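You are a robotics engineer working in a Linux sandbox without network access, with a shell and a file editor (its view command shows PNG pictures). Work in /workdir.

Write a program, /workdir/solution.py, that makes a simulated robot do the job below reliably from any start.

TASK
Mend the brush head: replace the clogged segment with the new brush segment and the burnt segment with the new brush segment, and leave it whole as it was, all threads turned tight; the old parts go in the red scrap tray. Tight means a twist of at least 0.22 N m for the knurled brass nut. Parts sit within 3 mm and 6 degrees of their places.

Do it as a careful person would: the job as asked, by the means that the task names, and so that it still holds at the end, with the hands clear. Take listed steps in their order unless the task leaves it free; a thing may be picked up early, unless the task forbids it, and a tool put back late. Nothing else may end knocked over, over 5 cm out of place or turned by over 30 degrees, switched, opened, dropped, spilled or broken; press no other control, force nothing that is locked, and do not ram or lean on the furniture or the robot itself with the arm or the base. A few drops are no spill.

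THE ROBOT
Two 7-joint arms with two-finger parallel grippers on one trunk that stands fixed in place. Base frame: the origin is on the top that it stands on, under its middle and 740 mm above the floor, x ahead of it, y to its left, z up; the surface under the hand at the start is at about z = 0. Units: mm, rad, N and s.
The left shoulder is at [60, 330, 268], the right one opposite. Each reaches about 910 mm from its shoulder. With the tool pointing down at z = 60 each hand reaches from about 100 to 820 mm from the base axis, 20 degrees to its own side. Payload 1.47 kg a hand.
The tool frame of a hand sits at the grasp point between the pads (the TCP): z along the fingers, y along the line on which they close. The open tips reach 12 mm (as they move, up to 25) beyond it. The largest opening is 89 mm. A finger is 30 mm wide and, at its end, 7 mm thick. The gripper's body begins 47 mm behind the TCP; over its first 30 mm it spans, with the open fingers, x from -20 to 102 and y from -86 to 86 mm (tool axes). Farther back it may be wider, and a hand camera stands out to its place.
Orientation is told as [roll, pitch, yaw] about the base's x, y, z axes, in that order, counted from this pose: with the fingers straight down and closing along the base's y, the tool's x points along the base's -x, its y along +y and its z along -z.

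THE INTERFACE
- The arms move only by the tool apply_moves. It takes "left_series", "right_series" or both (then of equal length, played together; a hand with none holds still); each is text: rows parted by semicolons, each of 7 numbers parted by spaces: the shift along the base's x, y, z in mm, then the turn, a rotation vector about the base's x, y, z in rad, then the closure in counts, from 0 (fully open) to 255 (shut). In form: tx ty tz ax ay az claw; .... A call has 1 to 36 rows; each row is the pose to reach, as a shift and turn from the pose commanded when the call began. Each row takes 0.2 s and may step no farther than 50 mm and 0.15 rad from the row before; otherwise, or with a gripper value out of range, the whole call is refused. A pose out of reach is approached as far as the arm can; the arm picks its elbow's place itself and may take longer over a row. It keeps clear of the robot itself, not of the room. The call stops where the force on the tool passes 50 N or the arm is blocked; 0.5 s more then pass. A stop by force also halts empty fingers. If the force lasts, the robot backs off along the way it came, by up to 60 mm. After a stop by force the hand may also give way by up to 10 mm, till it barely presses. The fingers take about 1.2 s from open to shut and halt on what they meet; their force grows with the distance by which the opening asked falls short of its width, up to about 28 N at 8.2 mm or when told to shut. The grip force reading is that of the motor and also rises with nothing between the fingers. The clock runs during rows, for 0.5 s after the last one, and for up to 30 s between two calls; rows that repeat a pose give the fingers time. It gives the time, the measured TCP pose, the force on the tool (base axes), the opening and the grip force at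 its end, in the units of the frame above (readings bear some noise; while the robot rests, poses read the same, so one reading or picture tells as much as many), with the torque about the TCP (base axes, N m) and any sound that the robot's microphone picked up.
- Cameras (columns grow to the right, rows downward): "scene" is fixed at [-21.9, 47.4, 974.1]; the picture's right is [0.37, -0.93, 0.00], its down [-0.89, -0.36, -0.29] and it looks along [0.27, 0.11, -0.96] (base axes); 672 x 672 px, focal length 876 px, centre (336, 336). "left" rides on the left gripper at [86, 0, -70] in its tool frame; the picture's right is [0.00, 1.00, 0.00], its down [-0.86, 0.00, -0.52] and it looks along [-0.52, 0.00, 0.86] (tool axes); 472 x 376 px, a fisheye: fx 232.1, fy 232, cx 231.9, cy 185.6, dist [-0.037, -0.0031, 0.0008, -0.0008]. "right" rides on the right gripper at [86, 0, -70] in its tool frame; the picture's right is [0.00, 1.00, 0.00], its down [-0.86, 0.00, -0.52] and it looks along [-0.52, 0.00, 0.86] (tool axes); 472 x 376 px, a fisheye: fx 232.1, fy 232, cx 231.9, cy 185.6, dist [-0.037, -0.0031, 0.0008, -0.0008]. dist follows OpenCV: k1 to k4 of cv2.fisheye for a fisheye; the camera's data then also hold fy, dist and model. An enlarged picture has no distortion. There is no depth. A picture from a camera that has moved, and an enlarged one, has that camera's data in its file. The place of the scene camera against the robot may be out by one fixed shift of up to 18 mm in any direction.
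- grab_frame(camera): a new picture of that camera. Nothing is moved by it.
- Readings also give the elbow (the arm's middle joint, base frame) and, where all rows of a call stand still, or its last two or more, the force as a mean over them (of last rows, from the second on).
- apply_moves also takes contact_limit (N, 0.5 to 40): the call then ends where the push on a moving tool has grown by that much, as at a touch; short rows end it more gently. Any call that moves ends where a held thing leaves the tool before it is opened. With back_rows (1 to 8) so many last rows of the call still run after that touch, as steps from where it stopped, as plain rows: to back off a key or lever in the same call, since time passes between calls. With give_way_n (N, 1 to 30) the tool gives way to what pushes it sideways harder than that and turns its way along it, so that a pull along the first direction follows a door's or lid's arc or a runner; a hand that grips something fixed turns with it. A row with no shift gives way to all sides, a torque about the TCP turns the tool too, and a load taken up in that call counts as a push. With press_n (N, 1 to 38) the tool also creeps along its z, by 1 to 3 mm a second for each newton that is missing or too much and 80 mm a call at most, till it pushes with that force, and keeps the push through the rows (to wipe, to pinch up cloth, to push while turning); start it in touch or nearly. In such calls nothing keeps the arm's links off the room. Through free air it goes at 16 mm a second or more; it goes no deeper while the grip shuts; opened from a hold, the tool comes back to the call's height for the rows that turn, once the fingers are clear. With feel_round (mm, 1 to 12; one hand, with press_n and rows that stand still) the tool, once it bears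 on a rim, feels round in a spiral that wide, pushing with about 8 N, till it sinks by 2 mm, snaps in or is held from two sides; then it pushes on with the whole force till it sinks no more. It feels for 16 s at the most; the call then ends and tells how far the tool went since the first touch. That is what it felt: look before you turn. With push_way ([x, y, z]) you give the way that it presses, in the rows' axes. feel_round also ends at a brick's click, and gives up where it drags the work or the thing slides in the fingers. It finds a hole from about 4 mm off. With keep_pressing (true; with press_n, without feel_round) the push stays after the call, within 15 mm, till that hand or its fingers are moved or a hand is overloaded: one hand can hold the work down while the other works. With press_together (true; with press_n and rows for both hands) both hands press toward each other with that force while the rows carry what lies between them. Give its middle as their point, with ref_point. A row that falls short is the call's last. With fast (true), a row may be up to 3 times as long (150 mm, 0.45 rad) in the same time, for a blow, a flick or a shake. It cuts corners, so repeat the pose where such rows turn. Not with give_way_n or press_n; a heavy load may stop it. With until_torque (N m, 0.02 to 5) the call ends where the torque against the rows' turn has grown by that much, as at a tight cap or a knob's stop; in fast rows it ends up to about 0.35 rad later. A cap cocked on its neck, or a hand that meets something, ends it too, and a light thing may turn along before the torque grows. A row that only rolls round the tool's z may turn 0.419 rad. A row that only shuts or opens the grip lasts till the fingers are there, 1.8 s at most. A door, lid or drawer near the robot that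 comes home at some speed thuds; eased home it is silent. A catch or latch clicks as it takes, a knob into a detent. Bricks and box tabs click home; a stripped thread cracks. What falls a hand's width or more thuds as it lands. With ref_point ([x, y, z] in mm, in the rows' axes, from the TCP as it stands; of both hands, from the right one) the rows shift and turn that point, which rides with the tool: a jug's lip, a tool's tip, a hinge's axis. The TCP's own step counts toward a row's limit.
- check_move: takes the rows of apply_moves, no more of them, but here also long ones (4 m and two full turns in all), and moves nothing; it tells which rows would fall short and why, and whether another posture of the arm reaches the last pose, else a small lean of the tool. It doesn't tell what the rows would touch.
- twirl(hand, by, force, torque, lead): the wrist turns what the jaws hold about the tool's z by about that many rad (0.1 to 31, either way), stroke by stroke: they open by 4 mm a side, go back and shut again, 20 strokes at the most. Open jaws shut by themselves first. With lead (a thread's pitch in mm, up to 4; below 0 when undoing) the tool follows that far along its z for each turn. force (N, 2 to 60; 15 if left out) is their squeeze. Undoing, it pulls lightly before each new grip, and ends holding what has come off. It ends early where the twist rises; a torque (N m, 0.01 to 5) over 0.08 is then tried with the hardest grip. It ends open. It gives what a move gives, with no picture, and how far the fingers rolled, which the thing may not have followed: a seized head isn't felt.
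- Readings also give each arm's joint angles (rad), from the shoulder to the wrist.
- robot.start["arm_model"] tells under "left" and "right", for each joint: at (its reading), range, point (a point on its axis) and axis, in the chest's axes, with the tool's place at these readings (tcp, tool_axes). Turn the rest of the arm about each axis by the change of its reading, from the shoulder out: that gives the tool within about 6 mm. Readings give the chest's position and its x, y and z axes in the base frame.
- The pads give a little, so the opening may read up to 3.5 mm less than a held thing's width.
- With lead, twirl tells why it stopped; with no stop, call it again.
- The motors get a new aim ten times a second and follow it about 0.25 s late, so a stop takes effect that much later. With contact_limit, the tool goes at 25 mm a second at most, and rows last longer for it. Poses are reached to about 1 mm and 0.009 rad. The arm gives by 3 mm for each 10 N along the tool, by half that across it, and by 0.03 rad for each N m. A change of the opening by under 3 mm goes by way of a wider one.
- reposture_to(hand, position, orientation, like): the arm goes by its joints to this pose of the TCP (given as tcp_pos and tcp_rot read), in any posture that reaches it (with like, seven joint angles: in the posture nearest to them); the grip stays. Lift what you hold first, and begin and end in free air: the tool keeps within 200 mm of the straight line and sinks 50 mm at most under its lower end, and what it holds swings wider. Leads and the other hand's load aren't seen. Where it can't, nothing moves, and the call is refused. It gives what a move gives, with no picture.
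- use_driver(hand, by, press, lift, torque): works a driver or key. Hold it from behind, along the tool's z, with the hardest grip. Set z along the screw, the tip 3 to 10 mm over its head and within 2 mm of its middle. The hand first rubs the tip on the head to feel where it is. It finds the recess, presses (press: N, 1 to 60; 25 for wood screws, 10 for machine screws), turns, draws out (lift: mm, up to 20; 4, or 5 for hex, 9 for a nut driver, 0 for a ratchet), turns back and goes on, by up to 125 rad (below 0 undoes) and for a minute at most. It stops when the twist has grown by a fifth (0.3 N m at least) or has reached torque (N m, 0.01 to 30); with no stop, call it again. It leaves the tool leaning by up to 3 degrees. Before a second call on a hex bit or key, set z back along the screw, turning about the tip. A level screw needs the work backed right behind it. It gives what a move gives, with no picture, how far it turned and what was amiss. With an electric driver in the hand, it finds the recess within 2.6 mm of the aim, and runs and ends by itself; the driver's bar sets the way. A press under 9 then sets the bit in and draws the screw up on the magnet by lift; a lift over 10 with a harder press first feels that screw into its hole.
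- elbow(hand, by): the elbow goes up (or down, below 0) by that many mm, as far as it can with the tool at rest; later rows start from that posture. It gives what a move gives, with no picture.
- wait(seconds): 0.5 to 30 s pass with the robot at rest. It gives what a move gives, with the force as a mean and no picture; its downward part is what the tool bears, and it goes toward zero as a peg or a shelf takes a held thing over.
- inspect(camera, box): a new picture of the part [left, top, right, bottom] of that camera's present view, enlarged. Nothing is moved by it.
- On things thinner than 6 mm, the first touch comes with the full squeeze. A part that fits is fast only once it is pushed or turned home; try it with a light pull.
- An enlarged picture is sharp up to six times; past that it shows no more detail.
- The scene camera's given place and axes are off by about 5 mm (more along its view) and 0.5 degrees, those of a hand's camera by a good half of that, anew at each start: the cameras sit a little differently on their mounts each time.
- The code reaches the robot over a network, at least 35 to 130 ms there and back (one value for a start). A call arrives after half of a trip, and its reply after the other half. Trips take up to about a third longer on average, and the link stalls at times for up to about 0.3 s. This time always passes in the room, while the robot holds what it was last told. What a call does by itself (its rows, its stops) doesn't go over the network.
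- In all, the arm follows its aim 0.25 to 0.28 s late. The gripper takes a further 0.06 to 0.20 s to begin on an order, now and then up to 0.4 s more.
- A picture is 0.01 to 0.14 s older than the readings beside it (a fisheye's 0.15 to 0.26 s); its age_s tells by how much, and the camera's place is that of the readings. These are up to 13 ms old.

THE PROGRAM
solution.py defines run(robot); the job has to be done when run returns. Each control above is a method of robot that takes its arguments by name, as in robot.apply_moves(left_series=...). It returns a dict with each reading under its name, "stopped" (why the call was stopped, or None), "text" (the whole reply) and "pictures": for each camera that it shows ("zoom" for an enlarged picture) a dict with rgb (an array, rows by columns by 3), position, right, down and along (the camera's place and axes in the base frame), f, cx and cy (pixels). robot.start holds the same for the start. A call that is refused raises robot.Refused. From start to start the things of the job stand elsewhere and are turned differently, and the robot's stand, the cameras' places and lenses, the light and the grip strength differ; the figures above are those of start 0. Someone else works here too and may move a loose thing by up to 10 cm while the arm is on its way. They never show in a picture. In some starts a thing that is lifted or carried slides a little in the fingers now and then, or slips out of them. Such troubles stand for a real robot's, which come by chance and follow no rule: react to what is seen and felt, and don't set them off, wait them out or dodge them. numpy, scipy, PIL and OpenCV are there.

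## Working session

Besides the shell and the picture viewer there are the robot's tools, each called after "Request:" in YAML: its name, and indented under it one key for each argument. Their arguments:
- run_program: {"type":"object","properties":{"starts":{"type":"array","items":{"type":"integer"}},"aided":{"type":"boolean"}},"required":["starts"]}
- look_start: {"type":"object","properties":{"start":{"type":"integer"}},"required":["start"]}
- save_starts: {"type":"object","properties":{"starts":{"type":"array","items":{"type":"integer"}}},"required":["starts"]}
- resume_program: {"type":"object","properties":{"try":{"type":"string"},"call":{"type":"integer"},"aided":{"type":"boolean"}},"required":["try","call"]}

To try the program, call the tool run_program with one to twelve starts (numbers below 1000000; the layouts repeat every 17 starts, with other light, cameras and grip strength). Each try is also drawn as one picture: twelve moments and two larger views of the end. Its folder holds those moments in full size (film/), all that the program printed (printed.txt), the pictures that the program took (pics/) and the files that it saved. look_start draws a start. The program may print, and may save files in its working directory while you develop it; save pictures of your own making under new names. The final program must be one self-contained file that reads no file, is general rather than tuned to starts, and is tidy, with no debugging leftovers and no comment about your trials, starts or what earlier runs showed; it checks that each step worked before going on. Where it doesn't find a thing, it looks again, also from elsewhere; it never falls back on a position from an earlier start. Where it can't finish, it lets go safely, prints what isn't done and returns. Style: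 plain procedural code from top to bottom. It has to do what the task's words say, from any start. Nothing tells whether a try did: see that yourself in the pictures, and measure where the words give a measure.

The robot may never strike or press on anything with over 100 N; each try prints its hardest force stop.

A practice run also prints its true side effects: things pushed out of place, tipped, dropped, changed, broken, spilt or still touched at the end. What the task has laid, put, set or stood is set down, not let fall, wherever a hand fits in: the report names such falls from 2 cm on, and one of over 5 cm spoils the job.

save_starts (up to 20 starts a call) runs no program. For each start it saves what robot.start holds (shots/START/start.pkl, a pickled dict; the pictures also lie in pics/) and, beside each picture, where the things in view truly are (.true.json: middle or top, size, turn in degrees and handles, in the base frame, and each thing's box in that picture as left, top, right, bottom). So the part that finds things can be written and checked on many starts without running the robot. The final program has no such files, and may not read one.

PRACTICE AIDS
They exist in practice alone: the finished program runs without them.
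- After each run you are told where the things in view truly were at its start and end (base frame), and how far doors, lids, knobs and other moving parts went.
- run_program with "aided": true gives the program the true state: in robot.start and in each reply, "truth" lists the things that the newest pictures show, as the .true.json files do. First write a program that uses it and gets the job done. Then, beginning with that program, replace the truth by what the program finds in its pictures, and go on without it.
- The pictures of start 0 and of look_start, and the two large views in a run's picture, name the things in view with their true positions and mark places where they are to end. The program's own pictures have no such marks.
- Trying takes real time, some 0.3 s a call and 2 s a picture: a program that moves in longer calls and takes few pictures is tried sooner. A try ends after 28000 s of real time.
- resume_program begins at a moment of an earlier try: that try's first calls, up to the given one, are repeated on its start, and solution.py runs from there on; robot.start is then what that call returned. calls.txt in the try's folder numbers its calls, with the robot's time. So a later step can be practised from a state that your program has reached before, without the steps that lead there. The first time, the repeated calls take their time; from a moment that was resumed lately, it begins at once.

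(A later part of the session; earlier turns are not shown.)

Request:
run_program:
  starts: [147,148,149,150,151,152,153,154,155,156,157,158]

```text
start 147: the program ran to its end; ended at 637 s after 361 calls; force stops 0; side effects: none; picture: runs/069_start147/film.png
truly, at the start (base frame, mm): brush segment middle [292.0, 69.0, 26.0], turned -108.0 degrees; brush segment middle [450.0, 73.0, 72.0], turned -75.0 degrees; brush segment middle [493.0, 115.0, 72.0], turned -15.0 degrees; brush segment middle [477.0, 173.0, 72.0], turned 45.0 degrees; brush segment middle [282.0, -142.0, 26.0], turned -107.0 degrees; brush segment middle [377.0, 146.0, 72.0], turned 165.0 degrees; clamp disc middle [435.0, 131.0, 63.0], turned -135.0 degrees; knurled brass nut middle [435.0, 131.0, 88.0], turned -135.0 degrees; clogged segment middle [393.0, 88.0, 72.0], turned -135.0 degrees; burnt segment middle [419.0, 189.0, 72.0], turned 105.0 degrees; red scrap tray top [526.0, 259.0, 4.0], turned 164.0 degrees; scrap tray middle [526.0, 259.0, 18.0], turned 164.0 degrees; leaflet middle [645.0, 20.0, 133.0], turned -131.0 degrees
truly, at the end (base frame, mm): brush segment middle [393.0, 88.0, 72.0], turned -134.0 degrees; brush segment middle [450.0, 73.0, 72.0], turned -74.0 degrees; brush segment middle [493.0, 115.0, 72.0], turned -14.0 degrees; brush segment middle [477.0, 173.0, 72.0], turned 46.0 degrees; brush segment middle [419.0, 189.0, 72.0], turned 106.0 degrees; brush segment middle [377.0, 146.0, 72.0], turned 166.0 degrees; clamp disc middle [435.0, 130.0, 63.0], turned -95.0 degrees; steel washer middle [435.0, 131.0, 76.0], turned -172.0 degrees; knurled brass nut middle [435.0, 131.0, 88.0], turned 33.0 degrees; clogged segment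 middle [567.0, 248.0, 30.0], turned 165.0 degrees; burnt segment middle [494.0, 267.0, 30.0], turned -105.0 degrees; red scrap tray top [526.0, 259.0, 4.0], turned 164.0 degrees; leaflet middle [645.0, 20.0, 133.0], turned -131.0 degrees; scrap tray middle [526.0, 259.0, 18.0], turned 164.0 degrees
The nut is tight, with a twist of 0.39 N m.

start 148: the program ran to its end; ended at 666 s after 362 calls; force stops 0; side effects: none; picture: runs/069_start148/film.png
truly, at the start (base frame, mm): brush segment middle [223.0, -116.0, 26.0], turned 132.0 degrees; brush segment middle [422.0, -115.0, 72.0], turned 15.0 degrees; brush segment middle [380.0, -73.0, 72.0], turned 75.0 degrees; brush segment middle [322.0, -88.0, 72.0], turned 135.0 degrees; brush segment middle [422.0, -275.0, 26.0], turned -179.0 degrees; brush segment middle [349.0, -189.0, 72.0], turned -105.0 degrees; clamp disc middle [364.0, -131.0, 63.0], turned -45.0 degrees; steel washer middle [364.0, -131.0, 76.0], turned -45.0 degrees; knurled brass nut middle [364.0, -131.0, 88.0], turned -45.0 degrees; clogged segment middle [407.0, -173.0, 72.0], turned -45.0 degrees; burnt segment middle [306.0, -146.0, 72.0], turned -165.0 degrees; red scrap tray top [223.0, 39.0, 4.0], turned -45.0 degrees; scrap tray middle [223.0, 39.0, 18.0], turned -45.0 degrees; leaflet middle [576.0, -12.0, 133.0], turned -44.0 degrees
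truly, at the end (base frame, mm): brush segment middle [306.0, -146.0, 72.0], turned -164.0 degrees; brush segment middle [422.0, -115.0, 72.0], turned 16.0 degrees; brush segment middle [380.0, -73.0, 72.0], turned 76.0 degrees; brush segment middle [322.0, -89.0, 72.0], turned 136.0 degrees; brush segment middle [406.0, -173.0, 72.0], turned -44.0 degrees; brush segment middle [349.0, -188.0, 72.0], turned -104.0 degrees; clamp disc middle [364.0, -131.0, 63.0], turned -34.0 degrees; steel washer middle [364.0, -131.0, 76.0], turned -63.0 degrees; knurled brass nut middle [364.0, -131.0, 88.0], turned 19.0 degrees; clogged segment middle [250.0, 10.0, 30.0], turned -45.0 degrees; burnt segment middle [199.0, 63.0, 30.0], turned -45.0 degrees; red scrap tray top [223.0, 39.0, 4.0], turned -45.0 degrees; leaflet middle [576.0, -12.0, 133.0], turned -44.0 degrees; scrap tray middle [223.0, 39.0, 18.0], turned -45.0 degrees
The nut is tight, with a twist of 0.39 N m.

start 149: the program ran to its end; ended at 670 s after 367 calls; force stops 0; side effects: none; picture: runs/069_start149/film.png
truly, at the start (base frame, mm): brush segment middle [303.0, 198.0, 26.0], turned -162.0 degrees; brush segment middle [415.0, 38.0, 72.0], turned -75.0 degrees; brush segment middle [457.0, 80.0, 72.0], turned -15.0 degrees; brush segment middle [442.0, 138.0, 72.0], turned 45.0 degrees; brush segment middle [283.0, -59.0, 26.0], turned 70.0 degrees; brush segment middle [342.0, 111.0, 72.0], turned 165.0 degrees; clamp disc middle [400.0, 95.0, 63.0], turned -135.0 degrees; steel washer middle [400.0, 95.0, 76.0], turned -135.0 degrees; knurled brass nut middle [400.0, 95.0, 88.0], turned -135.0 degrees; clogged segment middle [357.0, 53.0, 72.0], turned -135.0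 degrees; burnt segment middle [384.0, 153.0, 72.0], turned 105.0 degrees; red scrap tray top [504.0, 213.0, 4.0], turned 150.0 degrees; leaflet middle [575.0, -80.0, 133.0], turned -135.0 degrees; scrap tray middle [504.0, 213.0, 18.0], turned 150.0 degrees
truly, at the end (base frame, mm): brush segment middle [384.0, 153.0, 72.0], turned 106.0 degrees; brush segment middle [415.0, 38.0, 72.0], turned -74.0 degrees; brush segment middle [457.0, 80.0, 72.0], turned -14.0 degrees; brush segment middle [442.0, 138.0, 72.0], turned 46.0 degrees; brush segment middle [357.0, 53.0, 72.0], turned -134.0 degrees; brush segment middle [342.0, 111.0, 72.0], turned 166.0 degrees; clamp disc middle [400.0, 96.0, 63.0], turned -102.0 degrees; steel washer middle [399.0, 95.0, 76.0], turned -171.0 degrees; knurled brass nut middle [400.0, 95.0, 88.0], turned -78.0 degrees; clogged segment middle [537.0, 194.0, 30.0], turned 150.0 degrees; burnt segment middle [474.0, 231.0, 30.0], turned -120.0 degrees; red scrap tray top [504.0, 213.0, 4.0], turned 150.0 degrees; leaflet middle [575.0, -80.0, 133.0], turned -135.0 degrees; scrap tray middle [504.0, 213.0, 18.0], turned 150.0 degrees
The nut is tight, with a twist of 0.38 N m.

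start 150: the program ran to its end; ended at 782 s after 396 calls; force stops 0; side effects: none; picture: runs/069_start150/film.png
truly, at the start (base frame, mm): brush segment middle [263.0, 123.0, 26.0], turned 25.0 degrees; brush segment middle [317.0, 220.0, 72.0], turned -30.0 degrees; brush segment middle [317.0, 280.0, 72.0], turned 30.0 degrees; brush segment middle [265.0, 310.0, 72.0], turned 90.0 degrees; brush segment middle [337.0, 80.0, 26.0], turned 170.0 degrees; brush segment middle [213.0, 220.0, 72.0], turned -150.0 degrees; clamp disc middle [265.0, 250.0, 63.0], turned -90.0 degrees; steel washer middle [265.0, 250.0, 76.0], turned -90.0 degrees; knurled brass nut middle [265.0, 250.0, 88.0], turned -90.0 degrees; clogged segment middle [265.0, 190.0, 72.0], turned -90.0 degrees; burnt segment middle [213.0, 280.0, 72.0], turned 150.0 degrees; red scrap tray top [285.0, 470.0, 4.0], turned -90.0 degrees; leaflet middle [497.0, 245.0, 133.0], turned -89.0 degrees; scrap tray middle [285.0, 470.0, 18.0], turned -90.0 degrees; thread paste tin middle [535.0, -220.0, 35.0], turned -95.0 degrees
truly, at the end (base frame, mm): brush segment middle [265.0, 190.0, 72.0], turned -89.0 degrees; brush segment middle [317.0, 220.0, 72.0], turned -29.0 degrees; brush segment middle [317.0, 280.0, 72.0], turned 30.0 degrees; brush segment middle [265.0, 310.0, 72.0], turned 91.0 degrees; brush segment middle [213.0, 280.0, 72.0], turned 151.0 degrees; brush segment middle [214.0, 220.0, 72.0], turned -150.0 degrees; clamp disc middle [265.0, 250.0, 63.0], turned -89.0 degrees; steel washer middle [266.0, 250.0, 76.0], turned -36.0 degrees; knurled brass nut middle [265.0, 250.0, 88.0], turned 86.0 degrees; clogged segment middle [282.0, 517.0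, 30.0], turned -90.0 degrees; burnt segment middle [281.0, 435.0, 30.0], turned -90.0 degrees; red scrap tray top [285.0, 470.0, 4.0], turned -90.0 degrees; scrap tray middle [285.0, 470.0, 18.0], turned -90.0 degrees; leaflet middle [497.0, 245.0, 133.0], turned -89.0 degrees
The nut is tight, with a twist of 0.36 N m.

start 151: the program ran to its end; ended at 770 s after 417 calls; force stops 0; side effects: none; picture: runs/069_start151/film.png
truly, at the start (base frame, mm): brush segment middle [122.0, 199.0, 26.0], turned 98.0 degrees; brush segment middle [317.0, 220.0, 72.0], turned -30.0 degrees; brush segment middle [317.0, 280.0, 72.0], turned 30.0 degrees; brush segment middle [265.0, 310.0, 72.0], turned 90.0 degrees; brush segment middle [155.0, 120.0, 26.0], turned 171.0 degrees; brush segment middle [213.0, 220.0, 72.0], turned -150.0 degrees; clamp disc middle [265.0, 250.0, 63.0], turned -90.0 degrees; steel washer middle [265.0, 250.0, 76.0], turned -90.0 degrees; knurled brass nut middle [265.0, 250.0, 88.0], turned -90.0 degrees; clogged segment middle [265.0, 190.0, 72.0], turned -90.0 degrees; burnt segment middle [213.0, 280.0, 72.0], turned 150.0 degrees; red scrap tray top [285.0, 470.0, 4.0], turned -90.0 degrees; leaflet middle [510.0, 299.0, 133.0], turned -92.0 degrees; scrap tray middle [285.0, 470.0, 18.0], turned -90.0 degrees; dust mask box middle [535.0, 730.0, 35.0], turned -84.0 degrees; thread paste tin middle [535.0, -220.0, 35.0], turned -95.0 degrees
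truly, at the end (base frame, mm): brush segment middle [213.0, 280.0, 72.0], turned 151.0 degrees; brush segment middle [317.0, 220.0, 72.0], turned -29.0 degrees; brush segment middle [317.0, 280.0, 72.0], turned 30.0 degrees; brush segment middle [265.0, 310.0, 72.0], turned 91.0 degrees; brush segment middle [265.0, 190.0, 72.0], turned -89.0 degrees; brush segment middle [214.0, 220.0, 72.0], turned -150.0 degrees; clamp disc middle [265.0, 250.0, 63.0], turned -87.0 degrees; steel washer middle [265.0, 250.0, 76.0], turned -13.0 degrees; knurled brass nut middle [265.0, 250.0, 88.0], turned 80.0 degrees; clogged segment middle [282.0, 507.0, 30.0], turned -87.0 degrees; burnt segment middle [284.0, 431.0, 30.0], turned -90.0 degrees; red scrap tray top [285.0, 470.0, 4.0], turned -90.0 degrees; scrap tray middle [285.0, 470.0, 18.0], turned -90.0 degrees; leaflet middle [510.0, 299.0, 133.0], turned -92.0 degrees
The nut is tight, with a twist of 0.41 N m.

start 152: the program ran to its end; ended at 696 s after 384 calls; force stops 0; side effects: none; picture: runs/069_start152/film.png
truly, at the start (base frame, mm): brush segment middle [367.0, -31.0, 26.0], turned 3.0 degrees; brush segment middle [450.0, 73.0, 72.0], turned -75.0 degrees; brush segment middle [493.0, 115.0, 72.0], turned -15.0 degrees; brush segment middle [477.0, 173.0, 72.0], turned 45.0 degrees; brush segment middle [226.0, -119.0, 26.0], turned 170.0 degrees; brush segment middle [377.0, 146.0, 72.0], turned 165.0 degrees; clamp disc middle [435.0, 131.0, 63.0], turned -135.0 degrees; steel washer middle [435.0, 131.0, 76.0], turned -135.0 degrees; knurled brass nut middle [435.0, 131.0, 88.0], turned -135.0 degrees; clogged segment middle [393.0, 88.0, 72.0], turned -135.0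 degrees; burnt segment middle [419.0, 189.0, 72.0], turned 105.0 degrees; red scrap tray top [605.0, 272.0, 4.0], turned -135.0 degrees; leaflet middle [563.0, -72.0, 133.0], turned -135.0 degrees; scrap tray middle [605.0, 272.0, 18.0], turned -135.0 degrees; thread paste tin middle [293.0, -392.0, 35.0], turned -140.0 degrees
truly, at the end (base frame, mm): brush segment middle [393.0, 88.0, 72.0], turned -134.0 degrees; brush segment middle [450.0, 73.0, 72.0], turned -74.0 degrees; brush segment middle [493.0, 116.0, 72.0], turned -14.0 degrees; brush segment middle [477.0, 173.0, 72.0], turned 46.0 degrees; brush segment middle [419.0, 188.0, 72.0], turned 106.0 degrees; brush segment middle [377.0, 146.0, 72.0], turned 166.0 degrees; clamp disc middle [435.0, 131.0, 63.0], turned 14.0 degrees; steel washer middle [434.0, 130.0, 76.0], turned -132.0 degrees; knurled brass nut middle [435.0, 131.0, 88.0], turned 65.0 degrees; clogged segment middle [576.0, 244.0, 30.0], turned -135.0 degrees; burnt segment middle [627.0, 297.0, 30.0], turned -135.0 degrees; red scrap tray top [605.0, 272.0, 4.0], turned -135.0 degrees; leaflet middle [563.0, -72.0, 133.0], turned -135.0 degrees; scrap tray middle [605.0, 272.0, 18.0], turned -135.0 degrees
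Looking again, as the clamp disc slipped out of the fingers.
The nut is tight, with a twist of 0.37 N m.

start 153: the program ran to its end; ended at 827 s after 447 calls; force stops 0; side effects: none; picture: runs/069_start153/film.png
truly, at the start (base frame, mm): brush segment middle [142.0, 244.0, 26.0], turned -51.0 degrees; brush segment middle [317.0, 220.0, 72.0], turned -30.0 degrees; brush segment middle [317.0, 280.0, 72.0], turned 30.0 degrees; brush segment middle [265.0, 310.0, 72.0], turned 90.0 degrees; brush segment middle [300.0, 116.0, 26.0], turned 34.0 degrees; brush segment middle [213.0, 220.0, 72.0], turned -150.0 degrees; clamp disc middle [265.0, 250.0, 63.0], turned -90.0 degrees; steel washer middle [265.0, 250.0, 76.0], turned -90.0 degrees; knurled brass nut middle [265.0, 250.0, 88.0], turned -90.0 degrees; clogged segment middle [265.0, 190.0, 72.0], turned -90.0 degrees; burnt segment middle [213.0, 280.0, 72.0], turned 150.0 degrees; red scrap tray top [283.0, 413.0, 4.0], turned -107.0 degrees; scrap tray middle [283.0, 413.0, 18.0], turned -107.0 degrees; leaflet middle [498.0, 189.0, 133.0], turned -89.0 degrees
truly, at the end (base frame, mm): brush segment middle [213.0, 280.0, 72.0], turned 151.0 degrees; brush segment middle [317.0, 220.0, 72.0], turned -29.0 degrees; brush segment middle [317.0, 280.0, 72.0], turned 30.0 degrees; brush segment middle [265.0, 310.0, 72.0], turned 91.0 degrees; brush segment middle [265.0, 190.0, 72.0], turned -89.0 degrees; brush segment middle [214.0, 220.0, 72.0], turned -150.0 degrees; clamp disc middle [265.0, 250.0, 63.0], turned -87.0 degrees; steel washer middle [265.0, 249.0, 76.0], turned -35.0 degrees; knurled brass nut middle [265.0, 250.0, 88.0], turned 86.0 degrees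; clogged segment middle [291.0, 452.0, 30.0], turned -105.0 degrees; burnt segment middle [270.0, 376.0, 30.0], turned -108.0 degrees; red scrap tray top [283.0, 413.0, 4.0], turned -107.0 degrees; scrap tray middle [283.0, 413.0, 18.0], turned -107.0 degrees; leaflet middle [498.0, 189.0, 133.0], turned -89.0 degrees
The nut is tight, with a twist of 0.37 N m.

start 154: the program ran to its end; ended at 685 s after 352 calls; force stops 0; side effects: none; picture: runs/069_start154/film.png
truly, at the start (base frame, mm): brush segment middle [264.0, -57.0, 26.0], turned 119.0 degrees; brush segment middle [450.0, 73.0, 72.0], turned -75.0 degrees; brush segment middle [493.0, 115.0, 72.0], turned -15.0 degrees; brush segment middle [477.0, 173.0, 72.0], turned 45.0 degrees; brush segment middle [185.0, 113.0, 26.0], turned 55.0 degrees; brush segment middle [377.0, 146.0, 72.0], turned 165.0 degrees; clamp disc middle [435.0, 131.0, 63.0], turned -135.0 degrees; steel washer middle [435.0, 131.0, 76.0], turned -135.0 degrees; knurled brass nut middle [435.0, 131.0, 88.0], turned -135.0 degrees; clogged segment middle [393.0, 88.0, 72.0], turned -135.0 degrees; burnt segment middle [419.0, 189.0, 72.0], turned 105.0 degrees; red scrap tray top [548.0, 236.0, 4.0], turned -25.0 degrees; leaflet middle [582.0, -66.0, 133.0], turned -136.0 degrees
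truly, at the end (base frame, mm): brush segment middle [393.0, 89.0, 72.0], turned -134.0 degrees; brush segment middle [450.0, 73.0, 72.0], turned -74.0 degrees; brush segment middle [493.0, 115.0, 72.0], turned -14.0 degrees; brush segment middle [477.0, 173.0, 72.0], turned 46.0 degrees; brush segment middle [419.0, 189.0, 72.0], turned 106.0 degrees; brush segment middle [377.0, 146.0, 72.0], turned 166.0 degrees; clamp disc middle [435.0, 131.0, 63.0], turned -143.0 degrees; steel washer middle [434.0, 131.0, 76.0], turned -148.0 degrees; knurled brass nut middle [435.0, 131.0, 88.0], turned -59.0 degrees; clogged segment middle [583.0, 220.0, 30.0], turned 156.0 degrees; burnt segment middle [518.0, 248.0, 30.0], turned -114.0 degrees; red scrap tray top [548.0, 236.0, 4.0], turned -25.0 degrees; leaflet middle [582.0, -66.0, 133.0], turned -136.0 degrees; scrap tray middle [548.0, 236.0, 18.0], turned -25.0 degrees
The nut is tight, with a twist of 0.36 N m.

start 155: the program ran to its end; ended at 680 s after 346 calls; force stops 0; side effects: none; picture: runs/069_start155/film.png
truly, at the start (base frame, mm): brush segment middle [347.0, -187.0, 26.0], turned -130.0 degrees; brush segment middle [450.0, 73.0, 72.0], turned -75.0 degrees; brush segment middle [493.0, 115.0, 72.0], turned -15.0 degrees; brush segment middle [477.0, 173.0, 72.0], turned 45.0 degrees; brush segment middle [296.0, -70.0, 26.0], turned -127.0 degrees; brush segment middle [377.0, 146.0, 72.0], turned 165.0 degrees; clamp disc middle [435.0, 131.0, 63.0], turned -135.0 degrees; steel washer middle [435.0, 131.0, 76.0], turned -135.0 degrees; knurled brass nut middle [435.0, 131.0, 88.0], turned -135.0 degrees; clogged segment middle [393.0, 88.0, 72.0], turned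 -135.0 degrees; burnt segment middle [419.0, 189.0, 72.0], turned 105.0 degrees; red scrap tray top [517.0, 247.0, 4.0], turned -49.0 degrees; scrap tray middle [517.0, 247.0, 18.0], turned -49.0 degrees; leaflet middle [636.0, 25.0, 133.0], turned -135.0 degrees
truly, at the end (base frame, mm): brush segment middle [419.0, 189.0, 72.0], turned 106.0 degrees; brush segment middle [450.0, 73.0, 72.0], turned -74.0 degrees; brush segment middle [493.0, 116.0, 72.0], turned -14.0 degrees; brush segment middle [477.0, 173.0, 72.0], turned 46.0 degrees; brush segment middle [393.0, 88.0, 72.0], turned -134.0 degrees; brush segment middle [377.0, 146.0, 72.0], turned 165.0 degrees; clamp disc middle [435.0, 130.0, 63.0], turned -109.0 degrees; steel washer middle [435.0, 131.0, 76.0], turned -146.0 degrees; knurled brass nut middle [435.0, 131.0, 88.0], turned 9.0 degrees; clogged segment middle [494.0, 272.0, 30.0], turned -48.0 degrees; burnt segment middle [544.0, 222.0, 30.0], turned -138.0 degrees; red scrap tray top [517.0, 247.0, 4.0], turned -49.0 degrees; leaflet middle [636.0, 25.0, 133.0], turned -135.0 degrees; scrap tray middle [517.0, 247.0, 18.0], turned -49.0 degrees
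The nut is tight, with a twist of 0.35 N m.

start 156: the program ran to its end; ended at 764 s after 392 calls; force stops 0; side effects: none; picture: runs/069_start156/film.png
truly, at the start (base frame, mm): brush segment middle [199.0, 99.0, 26.0], turned 158.0 degrees; brush segment middle [317.0, 220.0, 72.0], turned -30.0 degrees; brush segment middle [317.0, 280.0, 72.0], turned 30.0 degrees; brush segment middle [265.0, 310.0, 72.0], turned 90.0 degrees; brush segment middle [325.0, 101.0, 26.0], turned 48.0 degrees; brush segment middle [213.0, 220.0, 72.0], turned -150.0 degrees; clamp disc middle [265.0, 250.0, 63.0], turned -90.0 degrees; steel washer middle [265.0, 250.0, 76.0], turned -90.0 degrees; knurled brass nut middle [265.0, 250.0, 88.0], turned -90.0 degrees; clogged segment middle [265.0, 190.0, 72.0], turned -90.0 degrees; burnt segment middle [213.0, 280.0, 72.0], turned 150.0 degrees; red scrap tray top [299.0, 402.0, 4.0], turned 161.0 degrees; leaflet middle [514.0, 250.0, 133.0], turned -90.0 degrees; scrap tray middle [299.0, 402.0, 18.0], turned 161.0 degrees; dust mask box middle [535.0, 730.0, 35.0], turned -84.0 degrees
truly, at the end (base frame, mm): brush segment middle [213.0, 280.0, 72.0], turned 151.0 degrees; brush segment middle [317.0, 220.0, 72.0], turned -29.0 degrees; brush segment middle [317.0, 280.0, 72.0], turned 31.0 degrees; brush segment middle [265.0, 310.0, 72.0], turned 91.0 degrees; brush segment middle [265.0, 190.0, 72.0], turned -89.0 degrees; brush segment middle [213.0, 220.0, 72.0], turned -149.0 degrees; clamp disc middle [265.0, 250.0, 63.0], turned -84.0 degrees; steel washer middle [265.0, 249.0, 76.0], turned -79.0 degrees; knurled brass nut middle [265.0, 250.0, 88.0], turned 59.0 degrees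; clogged segment middle [270.0, 411.0, 30.0], turned 159.0 degrees; burnt segment middle [337.0, 386.0, 30.0], turned 159.0 degrees; red scrap tray top [299.0, 402.0, 4.0], turned 161.0 degrees; scrap tray middle [299.0, 402.0, 18.0], turned 161.0 degrees; leaflet middle [514.0, 250.0, 133.0], turned -90.0 degrees
The nut is tight, with a twist of 0.36 N m.

start 157: the program ran to its end; ended at 656 s after 337 calls; force stops 0; side effects: none; picture: runs/069_start157/film.png
truly, at the start (base frame, mm): brush segment middle [269.0, 170.0, 26.0], turned -28.0 degrees; brush segment middle [415.0, 38.0, 72.0], turned -75.0 degrees; brush segment middle [457.0, 80.0, 72.0], turned -15.0 degrees; brush segment middle [442.0, 138.0, 72.0], turned 45.0 degrees; brush segment middle [289.0, -157.0, 26.0], turned 42.0 degrees; brush segment middle [342.0, 111.0, 72.0], turned 165.0 degrees; clamp disc middle [400.0, 95.0, 63.0], turned -135.0 degrees; knurled brass nut middle [400.0, 95.0, 88.0], turned -135.0 degrees; clogged segment middle [357.0, 53.0, 72.0], turned -135.0 degrees; burnt segment middle [384.0, 153.0, 72.0], turned 105.0 degrees; red scrap tray top [569.0, 237.0, 4.0], turned -135.0 degrees; leaflet middle [555.0, -61.0, 133.0], turned -131.0 degrees; scrap tray middle [569.0, 237.0, 18.0], turned -135.0 degrees
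truly, at the end (base frame, mm): brush segment middle [357.0, 53.0, 72.0], turned -134.0 degrees; brush segment middle [415.0, 38.0, 72.0], turned -74.0 degrees; brush segment middle [457.0, 80.0, 72.0], turned -14.0 degrees; brush segment middle [442.0, 138.0, 72.0], turned 46.0 degrees; brush segment middle [384.0, 153.0, 72.0], turned 106.0 degrees; brush segment middle [342.0, 111.0, 72.0], turned 166.0 degrees; clamp disc middle [400.0, 95.0, 63.0], turned -125.0 degrees; steel washer middle [400.0, 96.0, 76.0], turned -140.0 degrees; knurled brass nut middle [400.0, 95.0, 88.0], turned -1.0 degrees; clogged segment middle [541.0, 210.0, 30.0], turned -135.0 degrees; burnt segment middle [593.0, 262.0, 30.0], turned -135.0 degrees; red scrap tray top [569.0, 237.0, 4.0], turned -135.0 degrees; leaflet middle [555.0, -61.0, 133.0], turned -131.0 degrees; scrap tray middle [569.0, 237.0, 18.0], turned -135.0 degrees
The nut is tight, with a twist of 0.38 N m.

start 158: the program ran to its end; ended at 733 s after 388 calls; force stops 0; side effects: none; picture: runs/069_start158/film.png
truly, at the start (base frame, mm): brush segment middle [385.0, -21.0, 26.0], turned 2.0 degrees; brush segment middle [450.0, 73.0, 72.0], turned -75.0 degrees; brush segment middle [493.0, 115.0, 72.0], turned -15.0 degrees; brush segment middle [477.0, 173.0, 72.0], turned 45.0 degrees; brush segment middle [229.0, -139.0, 26.0], turned -12.0 degrees; brush segment middle [377.0, 146.0, 72.0], turned 165.0 degrees; clamp disc middle [435.0, 131.0, 63.0], turned -135.0 degrees; steel washer middle [435.0, 131.0, 76.0], turned -135.0 degrees; knurled brass nut middle [435.0, 131.0, 88.0], turned -135.0 degrees; clogged segment middle [393.0, 88.0, 72.0], turned -135.0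 degrees; burnt segment middle [419.0, 189.0, 72.0], turned 105.0 degrees; red scrap tray top [605.0, 272.0, 4.0], turned -135.0 degrees; leaflet middle [536.0, -95.0, 133.0], turned -132.0 degrees; scrap tray middle [605.0, 272.0, 18.0], turned -135.0 degrees
truly, at the end (base frame, mm): brush segment middle [393.0, 89.0, 72.0], turned -134.0 degrees; brush segment middle [450.0, 73.0, 72.0], turned -74.0 degrees; brush segment middle [493.0, 115.0, 72.0], turned -14.0 degrees; brush segment middle [477.0, 173.0, 72.0], turned 46.0 degrees; brush segment middle [419.0, 189.0, 72.0], turned 106.0 degrees; brush segment middle [377.0, 146.0, 72.0], turned 166.0 degrees; clamp disc middle [435.0, 131.0, 63.0], turned -139.0 degrees; steel washer middle [434.0, 131.0, 76.0], turned -117.0 degrees; knurled brass nut middle [435.0, 131.0, 88.0], turned 62.0 degrees; clogged segment middle [575.0, 243.0, 30.0], turned -135.0 degrees; burnt segment middle [628.0, 296.0, 30.0], turned -135.0 degrees; red scrap tray top [605.0, 272.0, 4.0], turned -135.0 degrees; leaflet middle [536.0, -95.0, 133.0], turned -132.0 degrees; scrap tray middle [605.0, 272.0, 18.0], turned -135.0 degrees
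The nut is tight, with a twist of 0.30 N m.
```

```bash
cd /workdir; cmp dev/clean.py solution.py && cmp solution.py runs/069_start158/solution.py && echo "same as the build that ran"; for r in runs/068_start* runs/069_start*; do echo "$(basename $r): $(tr '\n' ' ' < $r/printed.txt)"; done; grep -nE "open\(|pickle|truth|import os|DEBUG|sleep" solution.py; grep -nE "#" solution.py | cut -c1-170
```

```text
same as the build that ran
068_start146: Looking again, as the clamp disc slipped out of the fingers. The nut is tight, with a twist of 0.38 N m. 
069_start147: The nut is tight, with a twist of 0.39 N m. 
069_start148: The nut is tight, with a twist of 0.39 N m. 
069_start149: The nut is tight, with a twist of 0.38 N m. 
069_start150: The nut is tight, with a twist of 0.36 N m. 
069_start151: The nut is tight, with a twist of 0.41 N m. 
069_start152: Looking again, as the clamp disc slipped out of the fingers. The nut is tight, with a twist of 0.37 N m. 
069_start153: The nut is tight, with a twist of 0.37 N m. 
069_start154: The nut is tight, with a twist of 0.36 N m. 
069_start155: The nut is tight, with a twist of 0.35 N m. 
069_start156: The nut is tight, with a twist of 0.36 N m. 
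069_start157: The nut is tight, with a twist of 0.38 N m. 
069_start158: The nut is tight, with a twist of 0.30 N m. 
38:# ---------------------------------------------------------------- geometry
83:# ---------------------------------------------------------------- the parts (mm)
96:# pieces: convex solids with their colours; outline: the solid whose edges are fitted, the shade they show in and its
97:# colour; mirrors: the share of its height that takes on the colour of what it lies on; width: between the pads;
98:# hold: the TCP over its underside; home: its underside's height on the head.
178:# ---------------------------------------------------------------- moving the hand at work
402:# ---------------------------------------------------------------- pictures
405:BEHIND = -1e4  # the pixel given for a point that is not in front of the camera
662:# ---------------------------------------------------------------- finding things
738:        # The head's foot plate is grey too, but far darker.
743:        # Straight under the camera its face glares nearly white.
788:        # All of one colour, it hardly shows toe from heel, so it keeps the way round that it had.
839:# ---------------------------------------------------------------- room to work in
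841:# Points of the hand, and how far each has to stay from the other arm's axis.
954:        # What is much like a pose out of reach is tried later.
994:        # It rolls easily, so it is kept well away from tray, head and the mat's edge, and if it can be near both arms.
1006:# ---------------------------------------------------------------- picking up and setting down
1037:    # A fallen part is taken from above, or aslant from its top's side to be set down a quarter turn nearer upright.
1145:        # What was found at the same place twice is there, even if it does not show from over the grip.
1323:# ---------------------------------------------------------------- work on the head
1328:        # It first stands with its toe on the platter: that tells how high it sits in the fingers, a picture the rest.
1521:# ---------------------------------------------------------------- the job
1539:    # A worn segment looks much like a shadow on the platter, so for it the bench is searched first.
```

View /workdir/runs/069_start153/film.png

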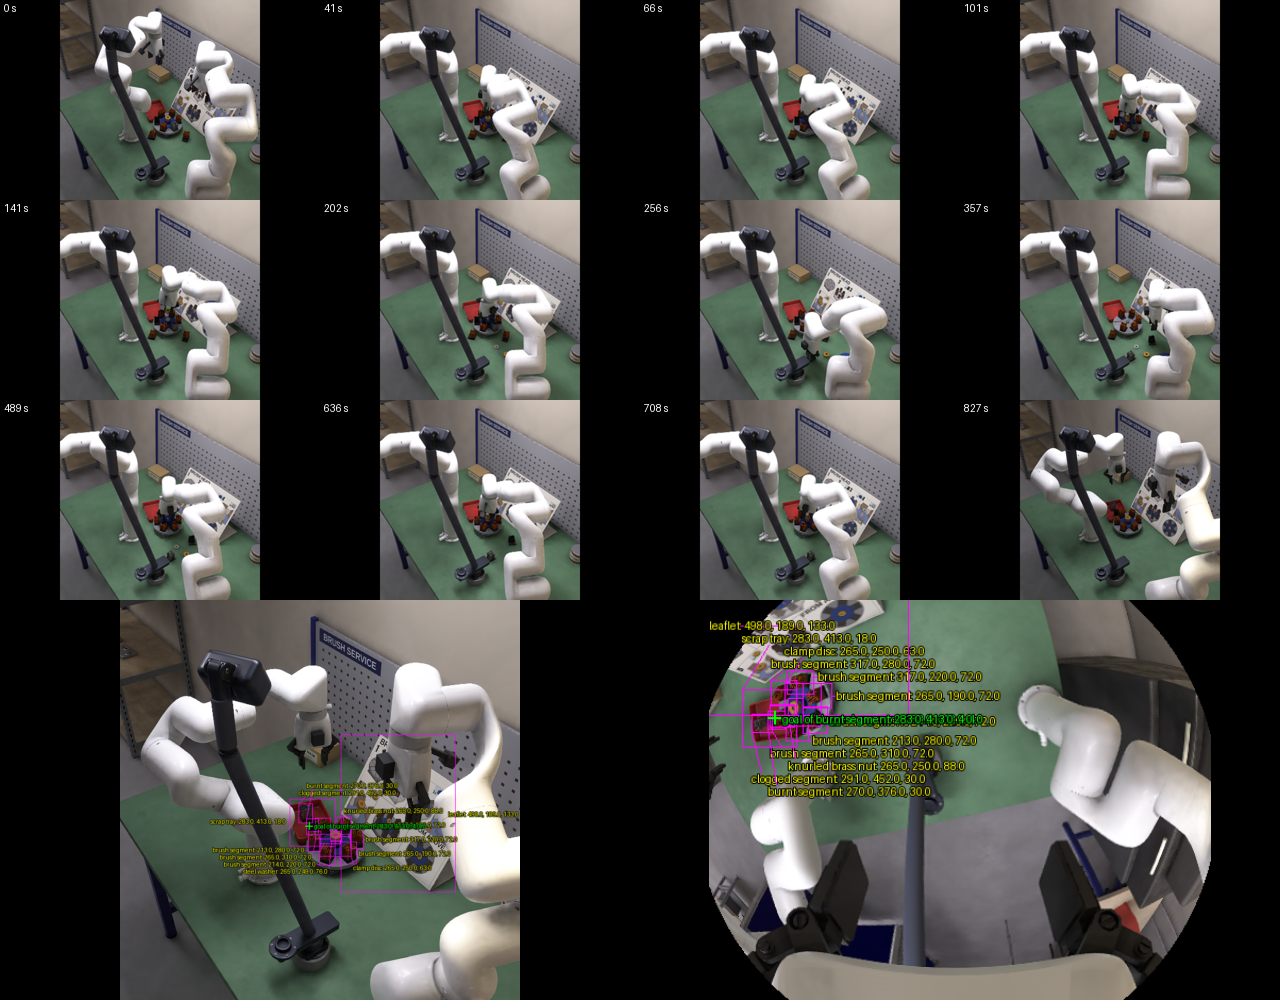

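Request:
run_program:
  starts: [159,160,161,162]

```text
start 159: the program ran to its end; ended at 631 s after 355 calls; force stops 0; side effects: none; picture: runs/070_start159/film.png
truly, at the start (base frame, mm): brush segment middle [274.0, -38.0, 26.0], turned -159.0 degrees; brush segment middle [380.0, 2.0, 72.0], turned -75.0 degrees; brush segment middle [422.0, 45.0, 72.0], turned -15.0 degrees; brush segment middle [406.0, 103.0, 72.0], turned 45.0 degrees; brush segment middle [216.0, -95.0, 26.0], turned 103.0 degrees; brush segment middle [306.0, 76.0, 72.0], turned 165.0 degrees; clamp disc middle [364.0, 60.0, 63.0], turned -135.0 degrees; knurled brass nut middle [364.0, 60.0, 88.0], turned -135.0 degrees; clogged segment middle [322.0, 18.0, 72.0], turned -135.0 degrees; burnt segment middle [349.0, 118.0, 72.0], turned 105.0 degrees; red scrap tray top [534.0, 202.0, 4.0], turned -135.0 degrees; leaflet middle [534.0, -127.0, 133.0], turned -135.0 degrees; scrap tray middle [534.0, 202.0, 18.0], turned -135.0 degrees
truly, at the end (base frame, mm): brush segment middle [322.0, 18.0, 72.0], turned -134.0 degrees; brush segment middle [380.0, 2.0, 72.0], turned -74.0 degrees; brush segment middle [422.0, 45.0, 72.0], turned -14.0 degrees; brush segment middle [406.0, 102.0, 72.0], turned 45.0 degrees; brush segment middle [349.0, 118.0, 72.0], turned 106.0 degrees; brush segment middle [306.0, 75.0, 72.0], turned 166.0 degrees; clamp disc middle [365.0, 60.0, 63.0], turned -138.0 degrees; steel washer middle [364.0, 60.0, 76.0], turned -114.0 degrees; knurled brass nut middle [364.0, 60.0, 88.0], turned -71.0 degrees; clogged segment middle [505.0, 175.0, 30.0], turned -135.0 degrees; burnt segment middle [557.0, 225.0, 30.0],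 turned -135.0 degrees; red scrap tray top [534.0, 202.0, 4.0], turned -135.0 degrees; leaflet middle [534.0, -127.0, 133.0], turned -135.0 degrees; scrap tray middle [534.0, 202.0, 18.0], turned -135.0 degrees
The nut is tight, with a twist of 0.36 N m.

start 160: the program ran to its end; ended at 677 s after 357 calls; force stops 0; side effects: none; picture: runs/070_start160/film.png
truly, at the start (base frame, mm): brush segment middle [495.0, 65.0, 26.0], turned -17.0 degrees; brush segment middle [380.0, 2.0, 72.0], turned -75.0 degrees; brush segment middle [422.0, 45.0, 72.0], turned -15.0 degrees; brush segment middle [406.0, 103.0, 72.0], turned 45.0 degrees; brush segment middle [215.0, -56.0, 26.0], turned -109.0 degrees; brush segment middle [306.0, 76.0, 72.0], turned 165.0 degrees; clamp disc middle [364.0, 60.0, 63.0], turned -135.0 degrees; knurled brass nut middle [364.0, 60.0, 88.0], turned -135.0 degrees; clogged segment middle [322.0, 18.0, 72.0], turned -135.0 degrees; burnt segment middle [349.0, 118.0, 72.0], turned 105.0 degrees; red scrap tray top [534.0, 202.0, 4.0], turned -135.0 degrees; leaflet middle [538.0, -110.0, 133.0], turned -133.0 degrees; scrap tray middle [534.0, 202.0, 18.0], turned -135.0 degrees
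truly, at the end (base frame, mm): brush segment middle [349.0, 118.0, 72.0], turned 106.0 degrees; brush segment middle [380.0, 2.0, 72.0], turned -74.0 degrees; brush segment middle [422.0, 45.0, 72.0], turned -14.0 degrees; brush segment middle [406.0, 102.0, 72.0], turned 46.0 degrees; brush segment middle [322.0, 18.0, 72.0], turned -134.0 degrees; brush segment middle [306.0, 75.0, 72.0], turned 166.0 degrees; clamp disc middle [365.0, 60.0, 63.0], turned -139.0 degrees; steel washer middle [364.0, 61.0, 76.0], turned -147.0 degrees; knurled brass nut middle [364.0, 60.0, 88.0], turned 53.0 degrees; clogged segment middle [505.0, 173.0, 30.0], turned -135.0 degrees; burnt segment middle [558.0, 224.0, 30.0], turned -135.0 degrees; red scrap tray top [534.0, 202.0, 4.0], turned -135.0 degrees; leaflet middle [538.0, -110.0, 133.0], turned -133.0 degrees; scrap tray middle [534.0, 202.0, 18.0], turned -135.0 degrees
The nut is tight, with a twist of 0.35 N m.

start 161: the program ran to its end; ended at 625 s after 336 calls; force stops 0; side effects: none; picture: runs/070_start161/film.png
truly, at the start (base frame, mm): brush segment middle [175.0, 109.0, 26.0], turned 39.0 degrees; brush segment middle [309.0, -68.0, 72.0], turned -75.0 degrees; brush segment middle [351.0, -26.0, 72.0], turned -15.0 degrees; brush segment middle [336.0, 32.0, 72.0], turned 45.0 degrees; brush segment middle [164.0, -59.0, 26.0], turned -85.0 degrees; brush segment middle [236.0, 5.0, 72.0], turned 165.0 degrees; clamp disc middle [293.0, -11.0, 63.0], turned -135.0 degrees; knurled brass nut middle [293.0, -11.0, 88.0], turned -135.0 degrees; clogged segment middle [251.0, -53.0, 72.0], turned -135.0 degrees; burnt segment middle [278.0, 47.0, 72.0], turned 105.0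 degrees; red scrap tray top [463.0, 131.0, 4.0], turned -135.0 degrees; leaflet middle [492.0, -158.0, 133.0], turned -132.0 degrees; scrap tray middle [463.0, 131.0, 18.0], turned -135.0 degrees
truly, at the end (base frame, mm): brush segment middle [278.0, 47.0, 72.0], turned 106.0 degrees; brush segment middle [309.0, -68.0, 72.0], turned -74.0 degrees; brush segment middle [351.0, -26.0, 72.0], turned -14.0 degrees; brush segment middle [336.0, 32.0, 72.0], turned 46.0 degrees; brush segment middle [251.0, -53.0, 72.0], turned -134.0 degrees; brush segment middle [236.0, 5.0, 72.0], turned 165.0 degrees; clamp disc middle [294.0, -11.0, 63.0], turned -131.0 degrees; steel washer middle [293.0, -10.0, 76.0], turned -116.0 degrees; knurled brass nut middle [293.0, -11.0, 88.0], turned 38.0 degrees; clogged segment middle [435.0, 102.0, 30.0], turned -135.0 degrees; burnt segment middle [487.0, 154.0, 30.0], turned -135.0 degrees; red scrap tray top [463.0, 131.0, 4.0], turned -135.0 degrees; leaflet middle [492.0, -158.0, 133.0], turned -132.0 degrees; scrap tray middle [463.0, 131.0, 18.0], turned -135.0 degrees
The nut is tight, with a twist of 0.40 N m.

start 162: the program ran to its end; ended at 692 s after 385 calls; force stops 0; side effects: none; picture: runs/070_start162/film.png
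truly, at the start (base frame, mm): brush segment middle [229.0, -219.0, 26.0], turned -105.0 degrees; brush segment middle [422.0, -115.0, 72.0], turned 15.0 degrees; brush segment middle [380.0, -73.0, 72.0], turned 75.0 degrees; brush segment middle [322.0, -88.0, 72.0], turned 135.0 degrees; brush segment middle [375.0, -262.0, 26.0], turned 168.0 degrees; brush segment middle [349.0, -189.0, 72.0], turned -105.0 degrees; clamp disc middle [364.0, -131.0, 63.0], turned -45.0 degrees; steel washer middle [364.0, -131.0, 76.0], turned -45.0 degrees; knurled brass nut middle [364.0, -131.0, 88.0], turned -45.0 degrees; clogged segment middle [407.0, -173.0, 72.0], turned -45.0 degrees; burnt segment middle [306.0, -146.0, 72.0], turned -165.0 degrees; red scrap tray top [223.0, 39.0, 4.0], turned -45.0 degrees; leaflet middle [558.0, 2.0, 133.0], turned -51.0 degrees; scrap tray middle [223.0, 39.0, 18.0], turned -45.0 degrees
truly, at the end (base frame, mm): brush segment middle [306.0, -146.0, 72.0], turned -164.0 degrees; brush segment middle [422.0, -115.0, 72.0], turned 16.0 degrees; brush segment middle [380.0, -73.0, 72.0], turned 76.0 degrees; brush segment middle [322.0, -89.0, 72.0], turned 136.0 degrees; brush segment middle [406.0, -173.0, 72.0], turned -44.0 degrees; brush segment middle [349.0, -188.0, 72.0], turned -104.0 degrees; clamp disc middle [364.0, -130.0, 63.0], turned -34.0 degrees; steel washer middle [364.0, -131.0, 76.0], turned -31.0 degrees; knurled brass nut middle [364.0, -131.0, 88.0], turned 148.0 degrees; clogged segment middle [250.0, 12.0, 30.0], turned -45.0 degrees; burnt segment middle [199.0, 63.0, 30.0], turned -45.0 degrees; red scrap tray top [223.0, 39.0, 4.0], turned -45.0 degrees; leaflet middle [558.0, 2.0, 133.0], turned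 -51.0 degrees; scrap tray middle [223.0, 39.0, 18.0], turned -45.0 degrees
The nut is tight, with a twist of 0.36 N m.
```

View /workdir/runs/070_start162/film.png

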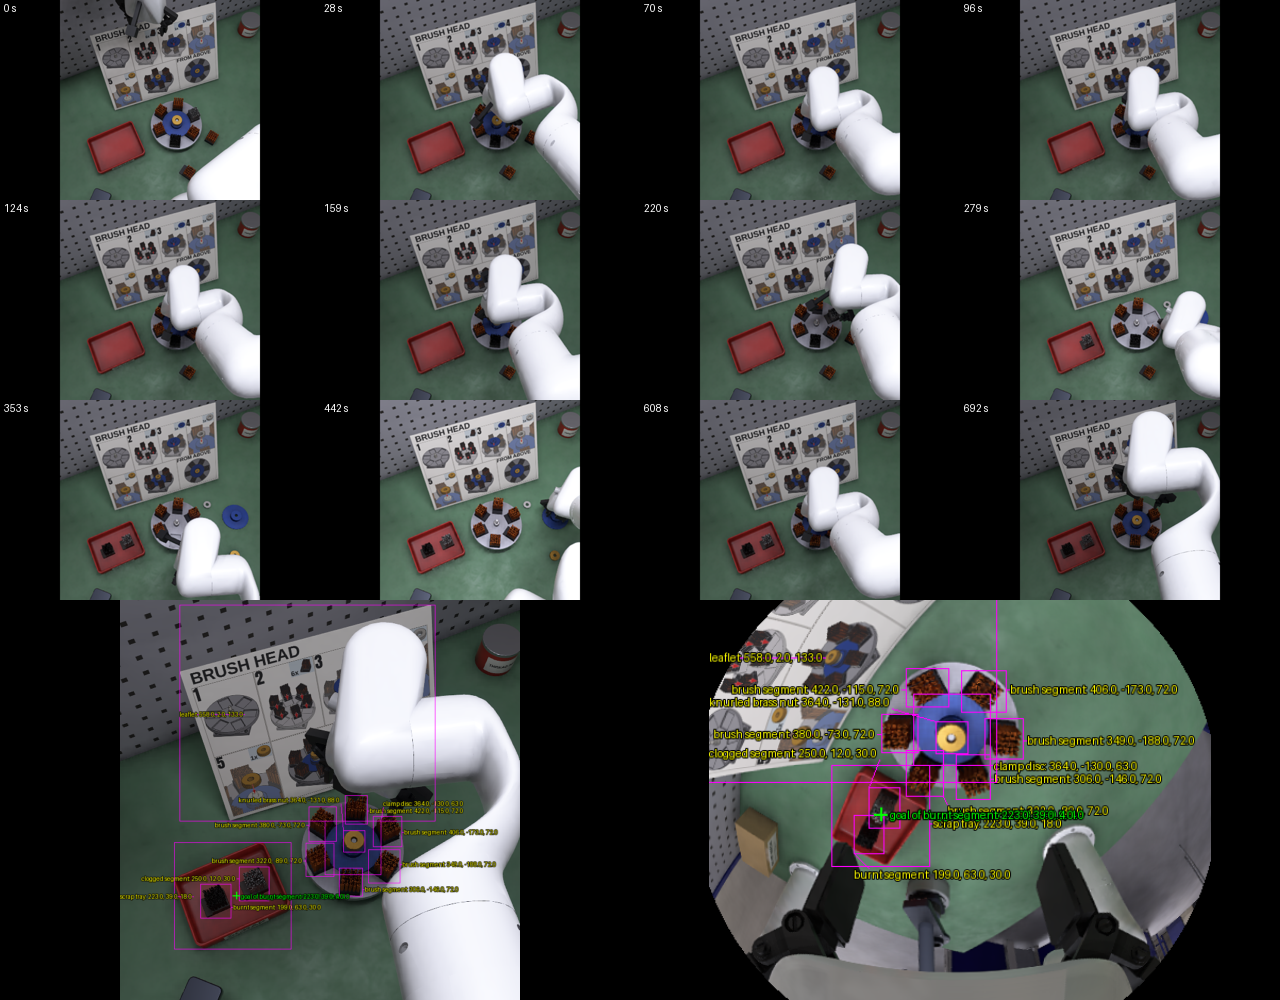

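```bash
cd /workdir; cmp solution.py runs/070_start162/solution.py && cmp solution.py dev/clean.py && echo "solution.py = the clean build that ran"; cat runs/068_*/printed.txt runs/069_*/printed.txt runs/070_*/printed.txt | sed 's/0\.[0-9]* N m/X N m/' | sort | uniq -c; grep -ho '0\.[0-9]* N m' runs/068_*/printed.txt runs/069_*/printed.txt runs/070_*/printed.txt | sort | sed -n '1p;$p'
```

```text
solution.py = the clean build that ran
      2 Looking again, as the clamp disc slipped out of the fingers.
     17 The nut is tight, with a twist of X N m.
0.30 N m
0.41 N m
```

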